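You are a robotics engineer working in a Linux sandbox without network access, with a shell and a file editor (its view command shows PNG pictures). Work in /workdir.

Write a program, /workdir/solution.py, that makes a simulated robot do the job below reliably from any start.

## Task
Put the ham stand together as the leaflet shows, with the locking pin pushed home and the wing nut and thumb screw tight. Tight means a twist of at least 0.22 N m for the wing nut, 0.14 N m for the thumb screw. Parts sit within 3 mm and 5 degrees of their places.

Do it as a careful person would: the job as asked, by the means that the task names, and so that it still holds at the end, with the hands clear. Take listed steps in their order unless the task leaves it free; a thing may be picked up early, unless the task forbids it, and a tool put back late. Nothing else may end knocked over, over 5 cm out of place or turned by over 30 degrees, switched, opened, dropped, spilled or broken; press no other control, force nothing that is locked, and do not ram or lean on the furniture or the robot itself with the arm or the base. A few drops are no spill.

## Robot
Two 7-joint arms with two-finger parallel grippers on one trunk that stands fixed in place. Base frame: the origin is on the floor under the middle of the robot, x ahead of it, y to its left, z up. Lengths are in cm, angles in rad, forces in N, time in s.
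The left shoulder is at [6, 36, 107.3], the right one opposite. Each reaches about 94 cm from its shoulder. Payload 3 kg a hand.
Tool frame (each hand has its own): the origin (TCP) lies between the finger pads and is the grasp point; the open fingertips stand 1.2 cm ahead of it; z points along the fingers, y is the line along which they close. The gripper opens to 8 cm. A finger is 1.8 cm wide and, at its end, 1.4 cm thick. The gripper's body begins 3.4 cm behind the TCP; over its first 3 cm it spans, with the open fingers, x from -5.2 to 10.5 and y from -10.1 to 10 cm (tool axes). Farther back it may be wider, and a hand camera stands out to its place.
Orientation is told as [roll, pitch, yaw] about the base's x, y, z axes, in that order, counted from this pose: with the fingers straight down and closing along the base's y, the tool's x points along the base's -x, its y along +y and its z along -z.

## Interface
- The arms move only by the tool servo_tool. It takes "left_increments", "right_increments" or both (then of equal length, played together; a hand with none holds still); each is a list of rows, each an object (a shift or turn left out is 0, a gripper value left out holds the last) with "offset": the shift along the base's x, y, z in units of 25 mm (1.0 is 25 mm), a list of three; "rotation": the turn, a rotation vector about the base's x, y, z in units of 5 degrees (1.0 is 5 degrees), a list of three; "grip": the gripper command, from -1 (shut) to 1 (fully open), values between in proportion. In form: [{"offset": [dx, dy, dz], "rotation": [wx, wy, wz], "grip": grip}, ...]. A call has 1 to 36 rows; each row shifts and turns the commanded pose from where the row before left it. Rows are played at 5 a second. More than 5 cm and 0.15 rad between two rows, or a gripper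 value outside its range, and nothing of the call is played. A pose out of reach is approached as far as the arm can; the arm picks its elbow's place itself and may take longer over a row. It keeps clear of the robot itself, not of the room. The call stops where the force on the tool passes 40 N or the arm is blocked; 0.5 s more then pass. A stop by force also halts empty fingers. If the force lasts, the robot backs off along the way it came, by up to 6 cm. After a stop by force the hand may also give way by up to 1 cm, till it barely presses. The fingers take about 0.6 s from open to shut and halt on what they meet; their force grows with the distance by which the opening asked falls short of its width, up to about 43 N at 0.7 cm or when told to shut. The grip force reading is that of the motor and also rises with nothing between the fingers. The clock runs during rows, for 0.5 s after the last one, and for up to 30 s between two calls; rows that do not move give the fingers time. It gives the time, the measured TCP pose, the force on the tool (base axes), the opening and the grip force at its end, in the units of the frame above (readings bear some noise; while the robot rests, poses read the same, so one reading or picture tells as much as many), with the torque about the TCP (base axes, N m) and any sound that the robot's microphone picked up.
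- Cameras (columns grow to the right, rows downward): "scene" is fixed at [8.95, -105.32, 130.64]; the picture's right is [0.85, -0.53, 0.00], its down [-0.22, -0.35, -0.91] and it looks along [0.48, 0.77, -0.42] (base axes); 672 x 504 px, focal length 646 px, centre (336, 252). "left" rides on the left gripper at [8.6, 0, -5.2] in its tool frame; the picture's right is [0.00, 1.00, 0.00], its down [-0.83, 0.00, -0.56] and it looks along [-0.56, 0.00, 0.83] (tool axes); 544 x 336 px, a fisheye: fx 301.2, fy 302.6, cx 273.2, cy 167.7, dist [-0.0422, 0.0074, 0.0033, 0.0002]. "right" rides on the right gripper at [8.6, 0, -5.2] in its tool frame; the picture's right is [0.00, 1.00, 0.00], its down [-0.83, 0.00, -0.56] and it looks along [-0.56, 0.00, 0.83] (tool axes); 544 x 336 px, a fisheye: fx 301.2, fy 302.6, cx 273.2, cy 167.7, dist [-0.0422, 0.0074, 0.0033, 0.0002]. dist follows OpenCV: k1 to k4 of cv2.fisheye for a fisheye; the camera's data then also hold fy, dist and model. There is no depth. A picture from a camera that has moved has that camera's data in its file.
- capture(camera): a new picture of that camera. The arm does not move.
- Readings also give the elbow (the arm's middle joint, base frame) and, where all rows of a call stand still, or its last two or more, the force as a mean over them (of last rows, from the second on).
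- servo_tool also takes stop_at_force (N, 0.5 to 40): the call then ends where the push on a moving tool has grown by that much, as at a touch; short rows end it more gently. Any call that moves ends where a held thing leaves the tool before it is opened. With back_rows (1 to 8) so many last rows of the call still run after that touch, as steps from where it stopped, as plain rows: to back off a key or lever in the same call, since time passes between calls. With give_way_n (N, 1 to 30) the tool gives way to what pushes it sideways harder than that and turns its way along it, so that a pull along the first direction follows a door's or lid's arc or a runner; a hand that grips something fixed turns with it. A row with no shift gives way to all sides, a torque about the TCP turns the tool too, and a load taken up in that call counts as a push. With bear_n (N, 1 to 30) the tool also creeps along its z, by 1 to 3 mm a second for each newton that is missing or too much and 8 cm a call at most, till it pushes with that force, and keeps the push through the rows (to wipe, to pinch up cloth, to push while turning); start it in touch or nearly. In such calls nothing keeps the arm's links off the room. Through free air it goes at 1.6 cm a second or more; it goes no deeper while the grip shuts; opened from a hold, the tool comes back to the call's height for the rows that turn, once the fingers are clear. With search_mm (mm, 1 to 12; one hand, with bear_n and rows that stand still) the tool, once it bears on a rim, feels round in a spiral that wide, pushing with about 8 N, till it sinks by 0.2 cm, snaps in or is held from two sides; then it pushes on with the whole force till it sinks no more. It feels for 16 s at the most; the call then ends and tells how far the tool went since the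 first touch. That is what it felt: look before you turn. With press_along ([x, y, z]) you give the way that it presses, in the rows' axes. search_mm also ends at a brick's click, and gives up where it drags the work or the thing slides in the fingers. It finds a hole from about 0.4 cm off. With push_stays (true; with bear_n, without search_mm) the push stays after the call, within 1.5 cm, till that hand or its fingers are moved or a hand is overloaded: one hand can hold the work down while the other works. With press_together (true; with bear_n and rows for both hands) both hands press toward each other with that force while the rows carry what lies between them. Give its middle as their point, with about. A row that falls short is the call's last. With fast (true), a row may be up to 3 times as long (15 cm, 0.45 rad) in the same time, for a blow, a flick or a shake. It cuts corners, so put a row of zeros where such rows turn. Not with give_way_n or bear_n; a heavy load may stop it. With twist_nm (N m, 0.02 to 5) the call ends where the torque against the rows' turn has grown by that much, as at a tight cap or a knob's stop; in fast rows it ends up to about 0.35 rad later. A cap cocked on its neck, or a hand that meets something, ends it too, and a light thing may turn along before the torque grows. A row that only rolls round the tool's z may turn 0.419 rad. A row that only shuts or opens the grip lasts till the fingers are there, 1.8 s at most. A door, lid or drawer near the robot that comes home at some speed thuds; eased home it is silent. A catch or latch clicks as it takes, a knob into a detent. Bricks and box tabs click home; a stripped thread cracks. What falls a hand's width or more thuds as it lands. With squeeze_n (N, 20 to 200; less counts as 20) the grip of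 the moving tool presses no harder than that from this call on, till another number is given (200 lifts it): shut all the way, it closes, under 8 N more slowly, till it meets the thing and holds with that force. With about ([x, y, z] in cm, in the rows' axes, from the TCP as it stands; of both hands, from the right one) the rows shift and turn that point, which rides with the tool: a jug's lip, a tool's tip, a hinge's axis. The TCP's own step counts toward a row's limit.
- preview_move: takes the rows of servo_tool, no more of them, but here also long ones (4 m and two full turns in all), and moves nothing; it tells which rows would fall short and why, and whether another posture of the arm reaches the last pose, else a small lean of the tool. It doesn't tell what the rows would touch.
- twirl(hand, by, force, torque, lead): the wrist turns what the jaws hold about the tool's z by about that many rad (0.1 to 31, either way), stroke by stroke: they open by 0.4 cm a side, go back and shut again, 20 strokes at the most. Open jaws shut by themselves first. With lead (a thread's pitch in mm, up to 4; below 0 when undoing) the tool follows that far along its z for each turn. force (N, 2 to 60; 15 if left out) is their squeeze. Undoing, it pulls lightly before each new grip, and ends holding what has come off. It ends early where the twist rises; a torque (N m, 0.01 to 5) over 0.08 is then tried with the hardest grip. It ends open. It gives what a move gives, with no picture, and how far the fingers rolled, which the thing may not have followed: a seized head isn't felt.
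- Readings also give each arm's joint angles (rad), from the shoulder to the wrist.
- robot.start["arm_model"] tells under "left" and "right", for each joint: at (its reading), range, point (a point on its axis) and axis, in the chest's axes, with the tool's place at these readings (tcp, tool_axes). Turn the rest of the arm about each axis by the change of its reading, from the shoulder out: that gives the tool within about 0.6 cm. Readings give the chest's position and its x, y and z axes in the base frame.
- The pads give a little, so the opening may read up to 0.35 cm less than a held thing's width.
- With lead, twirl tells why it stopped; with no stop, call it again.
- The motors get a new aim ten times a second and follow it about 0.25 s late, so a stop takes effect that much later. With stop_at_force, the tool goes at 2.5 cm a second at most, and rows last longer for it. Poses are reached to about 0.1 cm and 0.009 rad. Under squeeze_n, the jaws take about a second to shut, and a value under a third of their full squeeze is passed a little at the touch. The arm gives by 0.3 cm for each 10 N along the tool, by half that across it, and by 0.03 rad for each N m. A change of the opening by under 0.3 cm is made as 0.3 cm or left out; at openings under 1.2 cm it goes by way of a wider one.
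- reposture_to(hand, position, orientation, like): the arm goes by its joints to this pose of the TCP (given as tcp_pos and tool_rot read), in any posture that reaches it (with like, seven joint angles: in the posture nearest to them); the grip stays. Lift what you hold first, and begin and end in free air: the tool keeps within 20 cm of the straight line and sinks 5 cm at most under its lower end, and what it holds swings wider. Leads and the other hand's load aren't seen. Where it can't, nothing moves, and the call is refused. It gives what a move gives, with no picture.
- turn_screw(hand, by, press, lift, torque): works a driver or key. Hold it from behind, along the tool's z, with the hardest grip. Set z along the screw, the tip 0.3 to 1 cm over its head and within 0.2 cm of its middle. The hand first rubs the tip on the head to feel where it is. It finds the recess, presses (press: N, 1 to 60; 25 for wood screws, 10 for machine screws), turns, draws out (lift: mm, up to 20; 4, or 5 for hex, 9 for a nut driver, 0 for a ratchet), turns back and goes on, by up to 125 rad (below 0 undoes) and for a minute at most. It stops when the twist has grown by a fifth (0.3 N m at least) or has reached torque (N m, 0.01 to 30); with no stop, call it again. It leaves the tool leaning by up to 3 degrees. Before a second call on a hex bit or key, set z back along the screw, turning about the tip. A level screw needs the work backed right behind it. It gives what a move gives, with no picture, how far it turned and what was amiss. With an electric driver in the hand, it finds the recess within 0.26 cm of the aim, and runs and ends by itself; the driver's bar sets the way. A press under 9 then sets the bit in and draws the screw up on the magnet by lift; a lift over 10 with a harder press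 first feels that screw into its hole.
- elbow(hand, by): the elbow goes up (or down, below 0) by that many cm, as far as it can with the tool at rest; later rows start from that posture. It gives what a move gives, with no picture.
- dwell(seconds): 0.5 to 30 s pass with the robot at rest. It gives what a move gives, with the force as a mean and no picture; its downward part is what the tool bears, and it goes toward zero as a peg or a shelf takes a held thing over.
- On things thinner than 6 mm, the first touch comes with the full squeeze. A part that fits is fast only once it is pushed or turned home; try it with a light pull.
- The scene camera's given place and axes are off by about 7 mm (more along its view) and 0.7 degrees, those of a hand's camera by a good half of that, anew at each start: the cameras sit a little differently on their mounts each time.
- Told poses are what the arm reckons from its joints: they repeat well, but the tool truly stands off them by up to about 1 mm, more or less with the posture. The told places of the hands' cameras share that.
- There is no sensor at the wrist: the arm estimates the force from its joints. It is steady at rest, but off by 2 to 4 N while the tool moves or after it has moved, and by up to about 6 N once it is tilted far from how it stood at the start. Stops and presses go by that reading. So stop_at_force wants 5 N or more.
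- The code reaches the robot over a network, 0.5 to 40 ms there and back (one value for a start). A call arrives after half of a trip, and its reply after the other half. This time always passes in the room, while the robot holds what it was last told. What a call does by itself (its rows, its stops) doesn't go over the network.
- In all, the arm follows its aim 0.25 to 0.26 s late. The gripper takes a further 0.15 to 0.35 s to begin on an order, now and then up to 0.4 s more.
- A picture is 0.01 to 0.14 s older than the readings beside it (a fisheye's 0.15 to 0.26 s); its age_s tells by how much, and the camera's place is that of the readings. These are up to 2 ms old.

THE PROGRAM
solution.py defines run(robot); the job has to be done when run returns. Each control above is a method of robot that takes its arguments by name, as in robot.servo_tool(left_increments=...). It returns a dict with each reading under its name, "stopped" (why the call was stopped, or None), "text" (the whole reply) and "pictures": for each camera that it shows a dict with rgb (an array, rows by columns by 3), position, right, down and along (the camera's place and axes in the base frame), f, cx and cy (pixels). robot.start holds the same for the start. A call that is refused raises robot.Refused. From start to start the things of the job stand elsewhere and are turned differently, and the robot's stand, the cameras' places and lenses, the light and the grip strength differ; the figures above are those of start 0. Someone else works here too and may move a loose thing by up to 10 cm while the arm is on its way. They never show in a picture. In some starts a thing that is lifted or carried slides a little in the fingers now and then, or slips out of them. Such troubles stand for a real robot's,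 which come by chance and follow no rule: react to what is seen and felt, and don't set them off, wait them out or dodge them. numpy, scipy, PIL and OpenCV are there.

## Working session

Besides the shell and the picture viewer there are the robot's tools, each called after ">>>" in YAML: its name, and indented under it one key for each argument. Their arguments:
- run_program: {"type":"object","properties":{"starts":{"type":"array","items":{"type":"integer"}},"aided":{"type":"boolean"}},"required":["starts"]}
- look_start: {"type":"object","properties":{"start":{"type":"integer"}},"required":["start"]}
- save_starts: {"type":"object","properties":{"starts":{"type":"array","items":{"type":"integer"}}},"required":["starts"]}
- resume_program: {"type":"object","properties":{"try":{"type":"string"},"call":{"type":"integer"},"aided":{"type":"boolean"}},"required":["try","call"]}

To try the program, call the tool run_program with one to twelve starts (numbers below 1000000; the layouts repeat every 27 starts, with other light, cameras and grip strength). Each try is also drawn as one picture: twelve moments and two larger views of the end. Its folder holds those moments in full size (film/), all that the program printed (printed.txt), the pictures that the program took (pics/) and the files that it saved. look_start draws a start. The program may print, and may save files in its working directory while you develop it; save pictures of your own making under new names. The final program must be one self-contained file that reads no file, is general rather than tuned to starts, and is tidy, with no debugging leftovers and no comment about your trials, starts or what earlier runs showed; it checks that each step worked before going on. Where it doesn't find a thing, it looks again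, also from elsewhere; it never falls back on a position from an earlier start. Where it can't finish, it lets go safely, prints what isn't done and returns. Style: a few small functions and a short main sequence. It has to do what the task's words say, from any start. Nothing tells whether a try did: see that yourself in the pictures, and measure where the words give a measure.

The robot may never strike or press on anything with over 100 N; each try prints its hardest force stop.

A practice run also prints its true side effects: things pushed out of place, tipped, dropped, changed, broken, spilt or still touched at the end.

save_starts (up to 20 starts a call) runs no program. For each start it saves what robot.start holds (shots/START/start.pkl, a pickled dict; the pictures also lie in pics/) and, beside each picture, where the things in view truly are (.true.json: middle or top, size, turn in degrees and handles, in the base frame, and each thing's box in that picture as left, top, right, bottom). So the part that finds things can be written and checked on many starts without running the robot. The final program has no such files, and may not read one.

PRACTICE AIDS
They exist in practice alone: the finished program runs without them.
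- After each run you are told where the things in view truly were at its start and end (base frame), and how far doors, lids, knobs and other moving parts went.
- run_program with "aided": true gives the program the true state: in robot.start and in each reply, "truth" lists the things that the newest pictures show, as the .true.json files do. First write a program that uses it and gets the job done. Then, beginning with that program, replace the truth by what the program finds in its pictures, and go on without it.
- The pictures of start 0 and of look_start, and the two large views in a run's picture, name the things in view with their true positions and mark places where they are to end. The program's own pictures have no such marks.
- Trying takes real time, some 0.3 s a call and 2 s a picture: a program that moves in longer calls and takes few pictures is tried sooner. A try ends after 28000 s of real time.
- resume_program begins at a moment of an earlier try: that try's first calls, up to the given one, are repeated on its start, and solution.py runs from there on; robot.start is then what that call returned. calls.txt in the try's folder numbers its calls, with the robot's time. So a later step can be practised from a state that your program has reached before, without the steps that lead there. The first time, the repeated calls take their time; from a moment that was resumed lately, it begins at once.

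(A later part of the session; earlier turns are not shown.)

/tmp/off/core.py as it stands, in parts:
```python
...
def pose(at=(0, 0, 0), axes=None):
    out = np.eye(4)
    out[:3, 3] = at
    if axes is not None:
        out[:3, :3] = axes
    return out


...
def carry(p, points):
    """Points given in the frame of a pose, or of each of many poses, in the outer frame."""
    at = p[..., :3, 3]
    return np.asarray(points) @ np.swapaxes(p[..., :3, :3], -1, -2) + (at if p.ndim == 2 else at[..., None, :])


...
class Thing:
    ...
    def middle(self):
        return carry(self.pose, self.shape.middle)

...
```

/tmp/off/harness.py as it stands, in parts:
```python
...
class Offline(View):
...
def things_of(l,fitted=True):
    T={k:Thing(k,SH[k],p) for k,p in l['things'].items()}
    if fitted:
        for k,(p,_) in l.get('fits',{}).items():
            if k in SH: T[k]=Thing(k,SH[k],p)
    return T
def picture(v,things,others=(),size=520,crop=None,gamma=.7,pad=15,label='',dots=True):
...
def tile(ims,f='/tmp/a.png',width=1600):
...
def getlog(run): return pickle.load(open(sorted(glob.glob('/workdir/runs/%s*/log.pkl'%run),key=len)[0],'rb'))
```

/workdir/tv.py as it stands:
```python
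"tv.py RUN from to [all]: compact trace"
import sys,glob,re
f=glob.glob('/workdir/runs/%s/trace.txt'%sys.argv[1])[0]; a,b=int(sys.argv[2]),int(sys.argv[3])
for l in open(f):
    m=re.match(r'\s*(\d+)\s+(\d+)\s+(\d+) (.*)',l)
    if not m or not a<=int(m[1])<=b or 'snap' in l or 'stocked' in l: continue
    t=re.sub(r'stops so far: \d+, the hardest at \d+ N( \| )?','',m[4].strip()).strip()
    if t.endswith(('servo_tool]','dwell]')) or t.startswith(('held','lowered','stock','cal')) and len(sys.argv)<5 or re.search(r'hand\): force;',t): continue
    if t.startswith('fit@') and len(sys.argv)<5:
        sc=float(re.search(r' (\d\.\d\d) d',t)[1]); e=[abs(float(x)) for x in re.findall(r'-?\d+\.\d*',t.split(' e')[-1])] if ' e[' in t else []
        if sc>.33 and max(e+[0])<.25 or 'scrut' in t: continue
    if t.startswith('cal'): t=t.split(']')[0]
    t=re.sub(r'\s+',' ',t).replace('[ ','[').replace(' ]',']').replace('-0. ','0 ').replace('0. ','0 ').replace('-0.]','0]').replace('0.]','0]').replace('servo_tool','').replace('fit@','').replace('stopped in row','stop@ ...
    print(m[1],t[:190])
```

```bash
cd /workdir; python tv.py 031_start1 48 200 all | grep -v "collar"; cat /tmp/off/far99.txt
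```

```text
52 lowered [0 0 0] [0 0 0]
56 inspect v9 upright 0.50 d[0 -0.02 0.02] [-0.1 0 0.4] e[0 0 0.1]
56 inspect v9 base 0.56 d[-0.03 0.02 -0.02] [0.1 0 0] e[0 0 0]
56 inspected [0.02 0.07 0.43]
56 INSTALL pin
56 pick pin left cost 8.4 w1.96 at [0.35 0 7.] z [-0.87 0 -0.5] to [61. -20 85.]
60 check v10 pin 0.49 d[0.12 0.02 -0.01] [0 0 0.5] e[0.1 0 0]
72 pick v11 pin 0.62 d[-0.31 -0.01 0.04] [0.6 0.1 -0.3] e[-0.2 0 0]
72 held 1.9 tilt 30
75 align v12 pin 0.47 d[-0.02 0.02 -0.02] [0 0.3 0.2] e[-0.2 0 0.1]
75 align v12 base 0.45 d[0.02 0.02 0] [0 0 0] e[0 0.1 0]
78 align v13 pin 0.48 d[0.03 0.02 -0.01] [-0.2 0 0.2] e[-0.2 0.1 0]
78 align v13 base 0.46 d[0.03 0 -0.01] [0 0 -0.2] e[0 0.1 0]
83 check v14 upright 0.56 d[-0.03 -0.04 -0.01] [0 0.1 -0.2] e[0 -0.1 0.1]
89 bear right 26 [0.06 0 -0.01] [0.2 -0.5 0] [[0.6, -0.5, -0.2], [-3.7, -1.1, 25.7]]
91 bear left 10 [1.05 -0.05 -0.02] [0.3 0.2 -0.3] [[-10.0, 0.5, 1.2], [-1.8, -2.2, 25.4]] [4.98 0.06 0.16]
92 bear left 16 [2.26 0 0.03] [0.1 0.1 -0.1] [[-10.4, 1.7, 2.1], [-1.6, -2.3, 24.7]] [2.72 0.07 0.28]
93 bear left 22 [2.52 0 0.01] [0.1 0.2 0.1] [[-22.1, 7.7, 3.1], [-1.2, -2.5, 24.5]] [0.2 0.08 0.5]
94 [94 ] stop@ 3 (right hand): the force on the tool passed its limit at 40 N (the readings are from after the stop); 
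94 bear left 29 [0.33 -0.02 0.01] [-0.1 -0.1 -0.1] [[2.5, 0.6, 0.5], [0.9, 1.1, 2.9]] [-0.13 0.1 0.39]
100 inspect v15 pin 0.26 d[0 0 0] [0 0 0] e[-0.1 0.2 0]
100 inspect v15 base 0.51 d[0.23 -0.23 0.01] [-0.1 0 -0.2] e[0.1 0 0]
105 inspect v16 pin 0.56 d[0.18 -0.14 -0.14] [-0.7 0 0.7] e[0 0 -0.1]
105 inspect v16 base 0.55 d[0.01 -0.02 -0.01] [0 0 0] e[0.1 0 0]
105 inspected [-0.01 0.15 0.99]
121 held 2.17 tilt 0
124 align v19 upright 0.56 d[0.27 -0.16 -0.01] [0.2 0 -0.5] e[0 0 0.1]
127 align v20 upright 0.62 d[0.05 0.02 -0.02] [0 -0.1 -0.1] e[0 0 0]
131 bear right 5 [0 -0.03 -0.01] [0 -0.1 0] [[-0.9, 0.5, 5.0]] [0.06 0.09 0.35]
131 lowered [0 0 0] [0 0 0]
135 inspect v21 upright 0.56 d[-0.01 -0.01 -0.01] [-0.1 0 -0.1] e[0 0 0]
135 inspected [0.08 0.06 0.58]
135 INSTALL washer
135 pick washer right cost 6.4 w2.45 at [0 0 1.05] z [0 0 -1.] to [59. -19. 102.]
139 check v22 washer 0.52 d[0.1 -0.02 -0.02] [0.1 -0.1 -4.7] e[0.1 -0.1 0]
151 pick v23 washer 0.59 d[0.06 0 -0.06] [-1.1 1.2 0.3] e[0.2 -0.1 -0.1]
151 held 2.38 tilt 1
154 align v24 washer 0.65 d[0.01 -0.02 0.02] [0.1 -0.1 0.4] e[-0.1 0.1 0]
154 align v24 upright 0.55 d[-0.06 0.01 0] [0.1 0 0.3] e[-0.1 0 0]
157 align v25 washer 0.63 d[-0.01 0.01 -0.01] [0 0.2 0.2] e[-0.1 0.1 -0.1]
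157 align v25 upright 0.54 d[0 0.02 -0.01] [0.1 0.1 0] e[-0.1 0 0]
163 lowered [0 0 0] [0 0 0]
167 inspect v26 washer 0.52 d[-0.06 0.04 0] [-0.4 -0.6 0] e[-0.1 0 -0.1]
167 inspect v26 upright 0.57 d[0 0.02 -0.02] [0 0 -0.1] e[-0.1 0 0]
167 inspected [0.02 0.07 0.72]
168 clock 258 real 383
0 56s  fir:l15 sec:l0r0 spi:r1 dis:l0 upr:l0 pin:l30(10) col:l0 was:r0 win:l28(8)Tr80 thu:l0Tr200
1 79s  fir:r0 sec:r15 spi:r0 dis:r1 upr:r45 pin:l30(8) col:r0 was:r1 win:l1(16)r29(7)Tr80 thu:r0Tr200
2 95s  SLIDE fir:l15 sec:r45 spi:r1 dis:l1 upr:l15 pin:l30 col:l1 was:r0 win:r25(21)l7Tr80 thu:l0Tr200
3 178s  fir:r30(8) sec:l15r0 spi:r1 dis:r15 upr:l44 pin:l30 col:r15 was:r0 win:FAIL(there is no way to grasp the wing nut an@spin_on/offer/fetch/make_room) thu:r1Tr200
4 65s  SLIDE fir:l0 sec:l0l45 spi:r0 dis:l1 upr:l0 pin:l30(7) col:l0 was:l1 win:l28(9)Tr80 thu:l1Tl200
5 49s  fir:r30(9) sec:l0r15 spi:r0 dis:r0 upr:l15 pin:l30 col:r30 was:r0 win:l28(7)Tr80 thu:r0Tr200
6 95s  fir:r30(9) sec:l0r30 spi:r1 dis:r15 upr:l31l15(8)l30 pin:l30(8) col:l30 was:r0 win:l13l22Tr80 thu:r0Tr200
```

```bash
cd /workdir; cat > v3.py <<'E'
from harness import *
for run,ids in (('030_start0',range(5,15)),('031_start0',range(5,13)),('031_start1',range(10,17))):
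  L=getlog(run); print(run)
  for i in ids:
    l=L[i]; T=things_of(l); t=[t for t in l['truth'] if 'pin' in t['name']][0]; p=T['pin']; b=T['base']; tb=[t for t in l['truth'] if 'base' in t['name']][0]
    print(i,l['n'],l['side'][0],'true',t['centre'],t['yaw'],t.get('tilt'),'est',p.middle.round(2),'pitch %.1f'%np.degrees(np.arcsin(-p.pose[2,2])),'tip',p.pose[:3,3].round(2),'hole',carry(b.pose,(-13.5,-3.125,5.2)).round(2),tb['centre'],'tcp',l['tool'][:3,3].round(2))
E
python v3.py; ls runs/031_start0/film; python - <<'E'
from PIL import Image
import glob
f=sorted(glob.glob('/workdir/runs/031_start0/film/*'))
print([Image.open(x).size for x in f if x.endswith('png')][:2])
E
```

```text
030_start0
5 35 l true [60.6, 22.0, 83.2] -90.0 0 est [60.61 21.96 83.24] pitch 0.3 tip [65.46 21.95 83.27] hole [59.92 -0.35 85.18] [63.9, -13.6, 83.5] tcp [56.29 22.01 87.21]
6 43 l true [60.6, 22.0, 86.8] -90.0 0 est [60.55 21.97 86.79] pitch -0.5 tip [65.4  21.92 86.75] hole [59.92 -0.35 85.18] [63.9, -13.6, 83.5] tcp [58.42 21.99 87.14]
7 46 l true [53.9, -0.7, 84.9] -85.0 1 est [53.82 -0.79 85.02] pitch 0.4 tip [58.65 -0.45 85.05] hole [60.17 -0.2  85.22] [63.9, -13.6, 83.5] tcp [51.75 -0.94 85.44]
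8 49 l true [55.1, -0.5, 85.0] -86.0 2 est [54.93 -0.52 85.18] pitch 0.6 tip [59.77 -0.21 85.23] hole [60.25 -0.12 85.21] [63.9, -13.6, 83.5] tcp [52.92 -0.65 85.6 ]
9 54 r true [55.3, -0.5, 85.2] -87.0 2 est [55.06 -0.51 85.29] pitch -0.1 tip [59.9  -0.25 85.28] hole [60.25 -0.12 85.21] [63.9, -13.6, 83.5] tcp [ 62.98   0.51 105.84]
10 63 l true [55.2, -0.5, 85.1] -87.0 2 est [55.08 -0.53 85.31] pitch 0.2 tip [59.92 -0.29 85.33] hole [60.26 -0.11 85.19] [63.9, -13.6, 83.5] tcp [53.04 -0.62 85.74]
11 66 l true [55.2, -0.4, 85.1] -86.0 2 est [55.03 -0.52 85.26] pitch 0.8 tip [59.88 -0.25 85.33] hole [60.27 -0.11 85.2 ] [63.9, -13.6, 83.5] tcp [53.01 -0.62 85.67]
12 84 l true [60.1, 21.9, 86.6] -92.0 5 est [60.76 21.99 86.59] pitch 1.1 tip [65.6  21.83 86.68] hole [60.27 -0.11 85.2 ] [64.4, -13.7, 83.5] tcp [58.53 21.98 87.13]
13 87 l true [60.0, 21.9, 89.0] -90.0 6 est [60.72 21.94 88.96] pitch -0.4 tip [65.57 21.94 88.93] hole [60.27 -0.11 85.2 ] [64.4, -13.7, 83.5] tcp [58.4  21.87 89.54]
14 99 l true [60.1, 22.0, 83.2] -90.0 4 est [59.97 21.92 83.28] pitch 0.1 tip [64.82 21.95 83.29] hole [60.27 -0.11 85.2 ] [64.4, -13.7, 83.5] tcp [56.61 21.96 87.05]
031_start0
5 37 l true [60.6, 22.0, 83.2] -90.0 0 est [60.59 21.97 83.25] pitch 0.3 tip [65.44 21.96 83.28] hole [59.89 -0.35 85.22] [63.9, -13.6, 83.5] tcp [56.34 21.97 87.16]
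6 49 l true [60.6, 22.1, 86.6] -90.0 0 est [60.57 21.99 86.69] pitch -0.4 tip [65.42 21.95 86.66] hole [59.89 -0.35 85.22] [63.9, -13.6, 83.5] tcp [58.44 21.99 87.02]
7 52 l true [53.9, -0.7, 85.2] -86.0 0 est [53.73 -0.73 85.33] pitch 1.3 tip [58.57 -0.44 85.45] hole [59.98 -0.32 85.23] [63.9, -13.6, 83.5] tcp [51.63 -0.85 85.54]
8 55 l true [55.0, -0.6, 85.1] -86.0 1 est [54.88 -0.71 85.35] pitch 0.6 tip [59.72 -0.44 85.4 ] hole [60.05 -0.29 85.25] [63.9, -13.6, 83.5] tcp [52.77 -0.81 85.57]
9 60 r true [54.9, -0.6, 84.7] -85.0 3 est [54.82 -0.64 85.19] pitch 0.1 tip [59.66 -0.33 85.2 ] hole [60.05 -0.29 85.25] [63.9, -13.6, 83.5] tcp [ 63.07   0.45 105.87]
10 117 l true [60.5, 22.1, 86.2] -89.0 5 est [60.36 21.98 86.6 ] pitch -0.4 tip [65.21 22.01 86.57] hole [60.05 -0.29 85.25] [64.3, -13.5, 83.5] tcp [58.47 22.   86.99]
11 120 l true [60.8, 22.0, 88.7] -89.0 4 est [60.69 21.98 89.04] pitch 0.6 tip [65.54 21.97 89.09] hole [60.05 -0.29 85.25] [64.3, -13.5, 83.5] tcp [58.78 22.01 89.39]
12 130 l true [60.8, 22.0, 83.2] -89.0 0 est [60.71 22.03 83.3 ] pitch 0.1 tip [65.56 22.11 83.3 ] hole [60.05 -0.29 85.25] [64.3, -13.5, 83.5] tcp [56.71 22.09 87.37]
031_start1
10 60 l true [60.6, 2.0, 83.2] -90.0 0 est [60.72  2.04 83.2 ] pitch 0.2 tip [65.57  2.08 83.22] hole [ 55.34 -19.78  85.2 ] [58.6, -33.3, 83.5] tcp [56.39  2.   87.18]
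11 72 l true [60.6, 2.1, 86.6] -89.0 0 est [60.4   2.12 86.63] pitch 0.2 tip [65.25  2.14 86.64] hole [ 55.34 -19.78  85.2 ] [58.6, -33.3, 83.5] tcp [58.55  2.11 86.99]
12 75 l true [49.5, -19.8, 85.2] -89.0 1 est [ 49.26 -19.8   85.27] pitch -0.4 tip [ 54.11 -19.77  85.23] hole [ 55.35 -19.76  85.2 ] [58.6, -33.3, 83.5] tcp [ 47.43 -19.83  85.65]
13 78 l true [50.3, -19.9, 85.2] -89.0 0 est [ 50.14 -19.83  85.23] pitch -0.0 tip [ 54.99 -19.78  85.23] hole [ 55.42 -19.75  85.2 ] [58.6, -33.3, 83.5] tcp [ 48.28 -19.87  85.61]
14 83 r true [50.5, -19.8, 85.1] -89.0 0 est [ 50.26 -19.81  85.19] pitch -0.0 tip [ 55.11 -19.76  85.19] hole [ 55.42 -19.75  85.2 ] [58.6, -33.3, 83.5] tcp [ 58.54 -19.22 105.92]
15 100 r true [56.3, -20.0, 85.2] -89.0 0 est [ 56.34 -19.98  85.07] pitch -0.4 tip [ 61.19 -19.89  85.03] hole [ 55.73 -19.98  85.17] [58.8, -33.5, 83.5] tcp [ 58.67 -19.26 105.69]
16 105 r true [56.3, -20.0, 85.2] -89.0 0 est [ 56.34 -19.98  85.07] pitch -0.4 tip [ 61.19 -19.89  85.03] hole [ 55.73 -19.98  85.17] [58.8, -33.5, 83.5] tcp [ 52.52 -21.25 102.84]
00_0s.png
01_22s.png
02_44s.png
03_69s.png
04_87s.png
05_110s.png
06_135s.png
07_168s.png
08_212s.png
09_269s.png
10_319s.png
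11_385s.png
[(640, 400), (640, 400)]
```

```bash
cd /workdir; cat > v3.py <<'E'
from harness import *
L=getlog('031_start0'); ims=[]
for i in (23,25,26,27):
    l=L[i]; T=things_of(l); v=Offline(l); print(i,l['n'],[(t['name'][:5],t['centre'],t['yaw'],t.get('tilt')) for t in l['truth'] if t['name'] in('thumb screw','hoof collar','upright arm')],l['tool'][:3,3].round(2),T['thumb screw'].middle.round(2))
    ims.append(picture(v,[T['thumb screw'],T['collar']],T.values(),390,[T['thumb screw']],pad=50))
L=getlog('031_start10')
for i in (11,12,13,14):
    l=L[i]; T=things_of(l); v=Offline(l); print(i,l['n'],[(t['name'][:5],t['centre'],t['yaw'],t.get('tilt')) for t in l['truth'] if t['name'] in('thumb screw',)],l['tool'][:3,3].round(2),T['thumb screw'].middle.round(2),T['thumb screw'].pose[:3,2].round(2))
    ims.append(picture(v,[T['thumb screw']],T.values(),390,[T['thumb screw']],pad=50))
tile(ims)
E
python v3.py; grep -E "^\s*(20[4-9]) " runs/031_start0/trace.txt | cut -c1-250; grep -E "^\s*(8[3-9]|9[0-3]) " runs/031_start10/trace.txt | cut -c1-250;  sed -n 204,210p runs/031_start0/calls.txt
```

```text
23 196 [('uprig', [63.7, -2.4, 92.0], -87.0, 0), ('hoof ', [63.7, -2.3, 104.9], -87.0, 0), ('thumb', [63.9, -5.4, 111.3], -178.0, 1)] [ 63.92  -5.42 113.16] [ 63.89  -5.47 111.39]
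25 203 [('uprig', [63.7, -2.4, 92.0], -87.0, 0), ('hoof ', [63.7, -2.3, 104.9], -87.0, 0), ('thumb', [63.9, -5.6, 111.4], 13.0, 2)] [ 63.81  -5.64 113.28] [ 63.86  -5.5  111.39]
26 211 [('uprig', [63.7, -2.4, 92.1], -87.0, 1), ('hoof ', [63.6, -2.5, 105.2], -85.0, 1), ('thumb', [63.9, -5.6, 109.6], 6.0, 1)] [ 63.82  -5.64 111.5 ] [ 63.89  -5.43 109.63]
27 214 [('uprig', [63.6, -2.5, 92.1], -87.0, 1), ('hoof ', [63.6, -2.6, 107.0], -86.0, 2), ('thumb', [63.9, -5.5, 111.5], 7.0, 2)] [ 63.86  -5.49 113.31] [ 63.88  -5.32 111.4 ]
11 76 [('thumb', [57.8, 8.1, 85.2], -155.0, 99)] [58.43  7.4  85.86] [58.23  7.62 84.91] [-0.62  0.79  0.04]
12 79 [('thumb', [66.8, -22.7, 87.6], -123.0, 76)] [ 67.36 -23.69  87.77] [ 66.81 -22.78  87.68] [-0.49  0.85  0.18]
13 82 [('thumb', [67.1, -22.9, 84.5], -112.0, 66)] [ 67.64 -23.89  84.44] [ 67.16 -23.    84.56] [-0.46  0.8   0.37]
14 96 [('thumb', [57.9, 8.0, 85.0], -144.0, 92)] [58.6   7.19 85.43] [57.91  7.99 85.08] [-0.63  0.77 -0.08]
 206  319  501    bear left 6  [-0.01 -0.02 -1.9 ] [-0.3 -0.4 -0.5] [[2.0, -0.2, 4.5]] [0.68 0.02 0.49]
 208  329  522    thread None [0.97 0.03 0.14] [-0.6, -0.3, -1.8]
  89  135  198    [89 servo_tool] stopped in row 3 (right hand): force; 
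  90  137  202    bear right 5  [-0.01  0.01 -0.02] [0. 0. 0.] [[-0.5, 1.8, 4.8]] [-22.92  18.19  69.01]
  91  154  234    [91 servo_tool] the right tool went since the first touch: [-0.21, 0.07, 0.01]
  91  154  234    bear right 6 3 [-0.18  0.07  0.01] [ 0.1 -0.1 -1.2] [[1.9, 0.1, 6.5]] [-22.91  18.18  68.95]
  92  155  236    [92 servo_tool] stopped in row 3 (right hand): force; 
  93  156  238 thumb screw the thumb screw does not go down
  93  156  238    at run:11 install:1601 drive_in:1548 offer:1365 fetch:1329 put_down:1277 lower:1268
  93  156  238 == snap 93 trouble
204 316.2 s servo_tool
205 316.9 s servo_tool
206 319.0 s servo_tool
207 326.8 s servo_tool
208 329.1 s servo_tool
209 336.7 s servo_tool
210 337.7 s dwell
```

View /tmp/a.png

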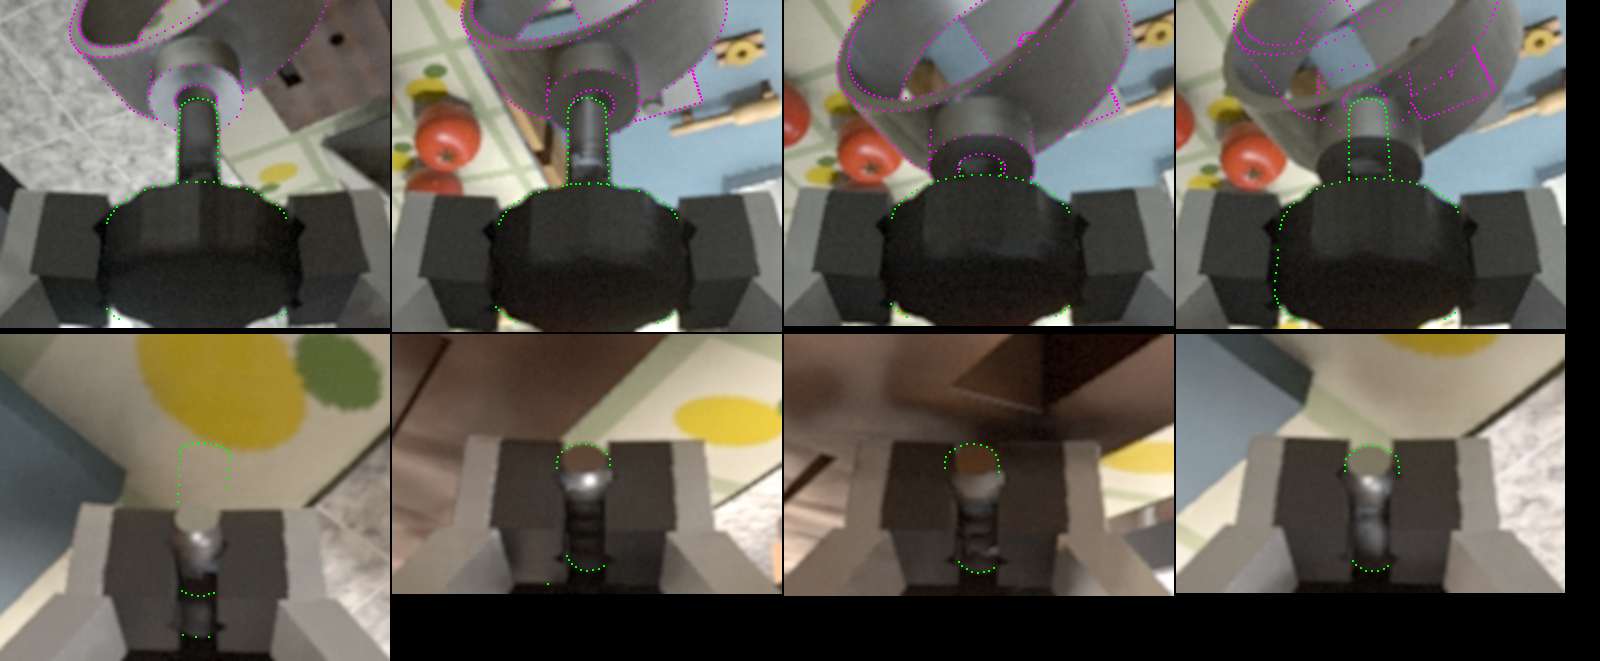

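```bash
cd /workdir; cat /tmp/off/far99.txt | tail -60; ps aux | grep python | head; wc -l src/*.py
```

```text
0 56s  fir:l15 sec:l0r0 spi:r1 dis:l0 upr:l0 pin:l30(10) col:l0 was:r0 win:l28(8)Tr80 thu:l0Tr200
1 79s  fir:r0 sec:r15 spi:r0 dis:r1 upr:r45 pin:l30(8) col:r0 was:r1 win:l1(16)r29(7)Tr80 thu:r0Tr200
2 95s  SLIDE fir:l15 sec:r45 spi:r1 dis:l1 upr:l15 pin:l30 col:l1 was:r0 win:r25(21)l7Tr80 thu:l0Tr200
3 178s  fir:r30(8) sec:l15r0 spi:r1 dis:r15 upr:l44 pin:l30 col:r15 was:r0 win:FAIL(there is no way to grasp the wing nut an@spin_on/offer/fetch/make_room) thu:r1Tr200
4 65s  SLIDE fir:l0 sec:l0l45 spi:r0 dis:l1 upr:l0 pin:l30(7) col:l0 was:l1 win:l28(9)Tr80 thu:l1Tl200
5 49s  fir:r30(9) sec:l0r15 spi:r0 dis:r0 upr:l15 pin:l30 col:r30 was:r0 win:l28(7)Tr80 thu:r0Tr200
6 95s  fir:r30(9) sec:l0r30 spi:r1 dis:r15 upr:l31l15(8)l30 pin:l30(8) col:l30 was:r0 win:l13l22Tr80 thu:r0Tr200
7 77s  fir:r15(8)r0 sec:r15(9) spi:r1 dis:r0 upr:l0r0 pin:l30 col:r14 was:r0 win:l13r22Tr80 thu:r0Tr200
8 76s  fir:r30(10) sec:l[upr]1l0r0 spi:r1 dis:r15 upr:l15 pin:l30(8) col:r30 was:r0 win:l28(7)Tr80 thu:l8r0Tr200
9 53s  fir:r15(9)r0 sec:r45r15 spi:r0 dis:r30 upr:l45 pin:l30 col:l15r15 was:r0 win:r1Tr80 thu:r0Tr200
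10 55s  fir:l45(10) sec:l0r0 spi:r15 dis:l15 upr:l14 pin:l30 col:l15 was:r0 win:l15Tr80 thu:l19(18)r69Tr200
11 53s  fir:r30 sec:r45r15 spi:r0 dis:r15 upr:l15 pin:l30(9) col:r30 was:r0 win:l27(8)Tr80 thu:r0Tr200
12 97s  fir:l14(11)r15 sec:l15r0 spi:r15 dis:l15r0 upr:FAIL(there is no way to grasp the upright and@stand_in/offer/fetch/make_room) pin:l29 col:l30 was:r1 win:l2(7)l22Tr80 thu:r0Tr200
13 63s  fir:l15 sec:l0(10)r15 spi:r1 dis:l0 upr:l0 pin:l30(8) col:l0 was:r0 win:l28(14)Tr80 thu:r1Tr200
14 86s  fir:r15 sec:r30 spi:r1 dis:r0 upr:l15 pin:l30 col:r15 was:r0 win:r3(11)r22Tr80 thu:l31(17)r69Tr200
15 45s  fir:r30 sec:l15r0 spi:r0 dis:r15 upr:l30 pin:l30 col:r15 was:r0 win:r28(7)Tr80 thu:r0Tr200
16 47s  fir:l15(8)r0 sec:l0r0 spi:r0 dis:r15 upr:l15 pin:l30 col:r30 was:r1 win:r28(7)Tr80 thu:r0Tr200
17 53s  fir:l0(9)r0 sec:l0r0 spi:r0 dis:l0 upr:l0 pin:l30 col:l15 was:r0 win:l28(7)Tr80 thu:r0Tr200
18 89s  fir:r0 sec:r15(7) spi:r0 dis:r1 upr:l15 pin:l30(9) col:r0 was:r0 win:r41(15)r7Tr80 thu:r0Tr200
19 109s  fir:l15(8)r0 sec:l15r0 spi:r15 dis:l15r0 upr:FAIL(there is no way to grasp the upright and@stand_in/offer/fetch/make_room) pin:l30(8) col:l30 was:l30(11) win:l13l22FAIL(no hand has room to turn the wing nut@spin_on/turning_room) win:FAIL(no hand has room to turn the wing nut@spin_on/turning_room) thu:FAIL(there is no way to grasp the thumb screw@drive_in/offer/fetch/make_room)
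20 45s  fir:r0 sec:r15 spi:r0 dis:r0 upr:l15 pin:l30 col:r15 was:r0 win:l28(7)Tr80 thu:r0Tr200
21 59s  fir:l30(8) sec:l0r0 spi:r15 dis:l1 upr:l0 pin:l30 col:l16 was:r0 win:lFAIL(the left arm has no room@spin_on/offer/fetch/pick/take/seize/approach) win:lFAIL(the left arm has no room@spin_on/offer/fetch/pick/take/seize/approach) thu:r1Tr200
22 85s  SLIDE fir:l0 sec:l0r0 spi:r0 dis:l1 upr:l0 pin:l30(8) col:l0 was:r0 win:l13l7Tr80 thu:l0Tl200
23 46s  fir:l15r0 sec:l15r30 spi:r15 dis:l15r0 upr:lFAIL(the left arm cannot reach@stand_in/offer/fetch/pick/take/seize/travel) upr:lFAIL(the left arm cannot reach@stand_in/offer/fetch/pick/take/seize/travel) pin:l30 col:l15 was:r0 win:l15Tr80 thu:r0Tr200
24 56s  fir:l0(8)r15 sec:r45(36)r30 spi:r0 dis:r14 upr:l0 pin:l30(7) col:r15 was:r0 win:r1Tr80 thu:r0Tr200
25 50s  SLIDE fir:r0 sec:r15 spi:r1 dis:r0 upr:l0 pin:l30 col:r0 was:r1 win:l28Tr80 thu:r15r69Tr200
26 55s  fir:r15(8) sec:l15r0 spi:r1 dis:r0 upr:l45 pin:l30 col:r15 was:r1 win:r28(8)Tr80 thu:l7r24r0Tr200
agent     8166  0.0  0.0   4320  2656 ?        S    02:12   0:00 grep python
  182 src/a_geo.py
  142 src/b_parts.py
  266 src/c_arm.py
  213 src/d_see.py
   98 src/e_plan.py
  266 src/f_bench.py
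  163 src/g_steps.py
  304 src/h_job.py
 1634 total
```

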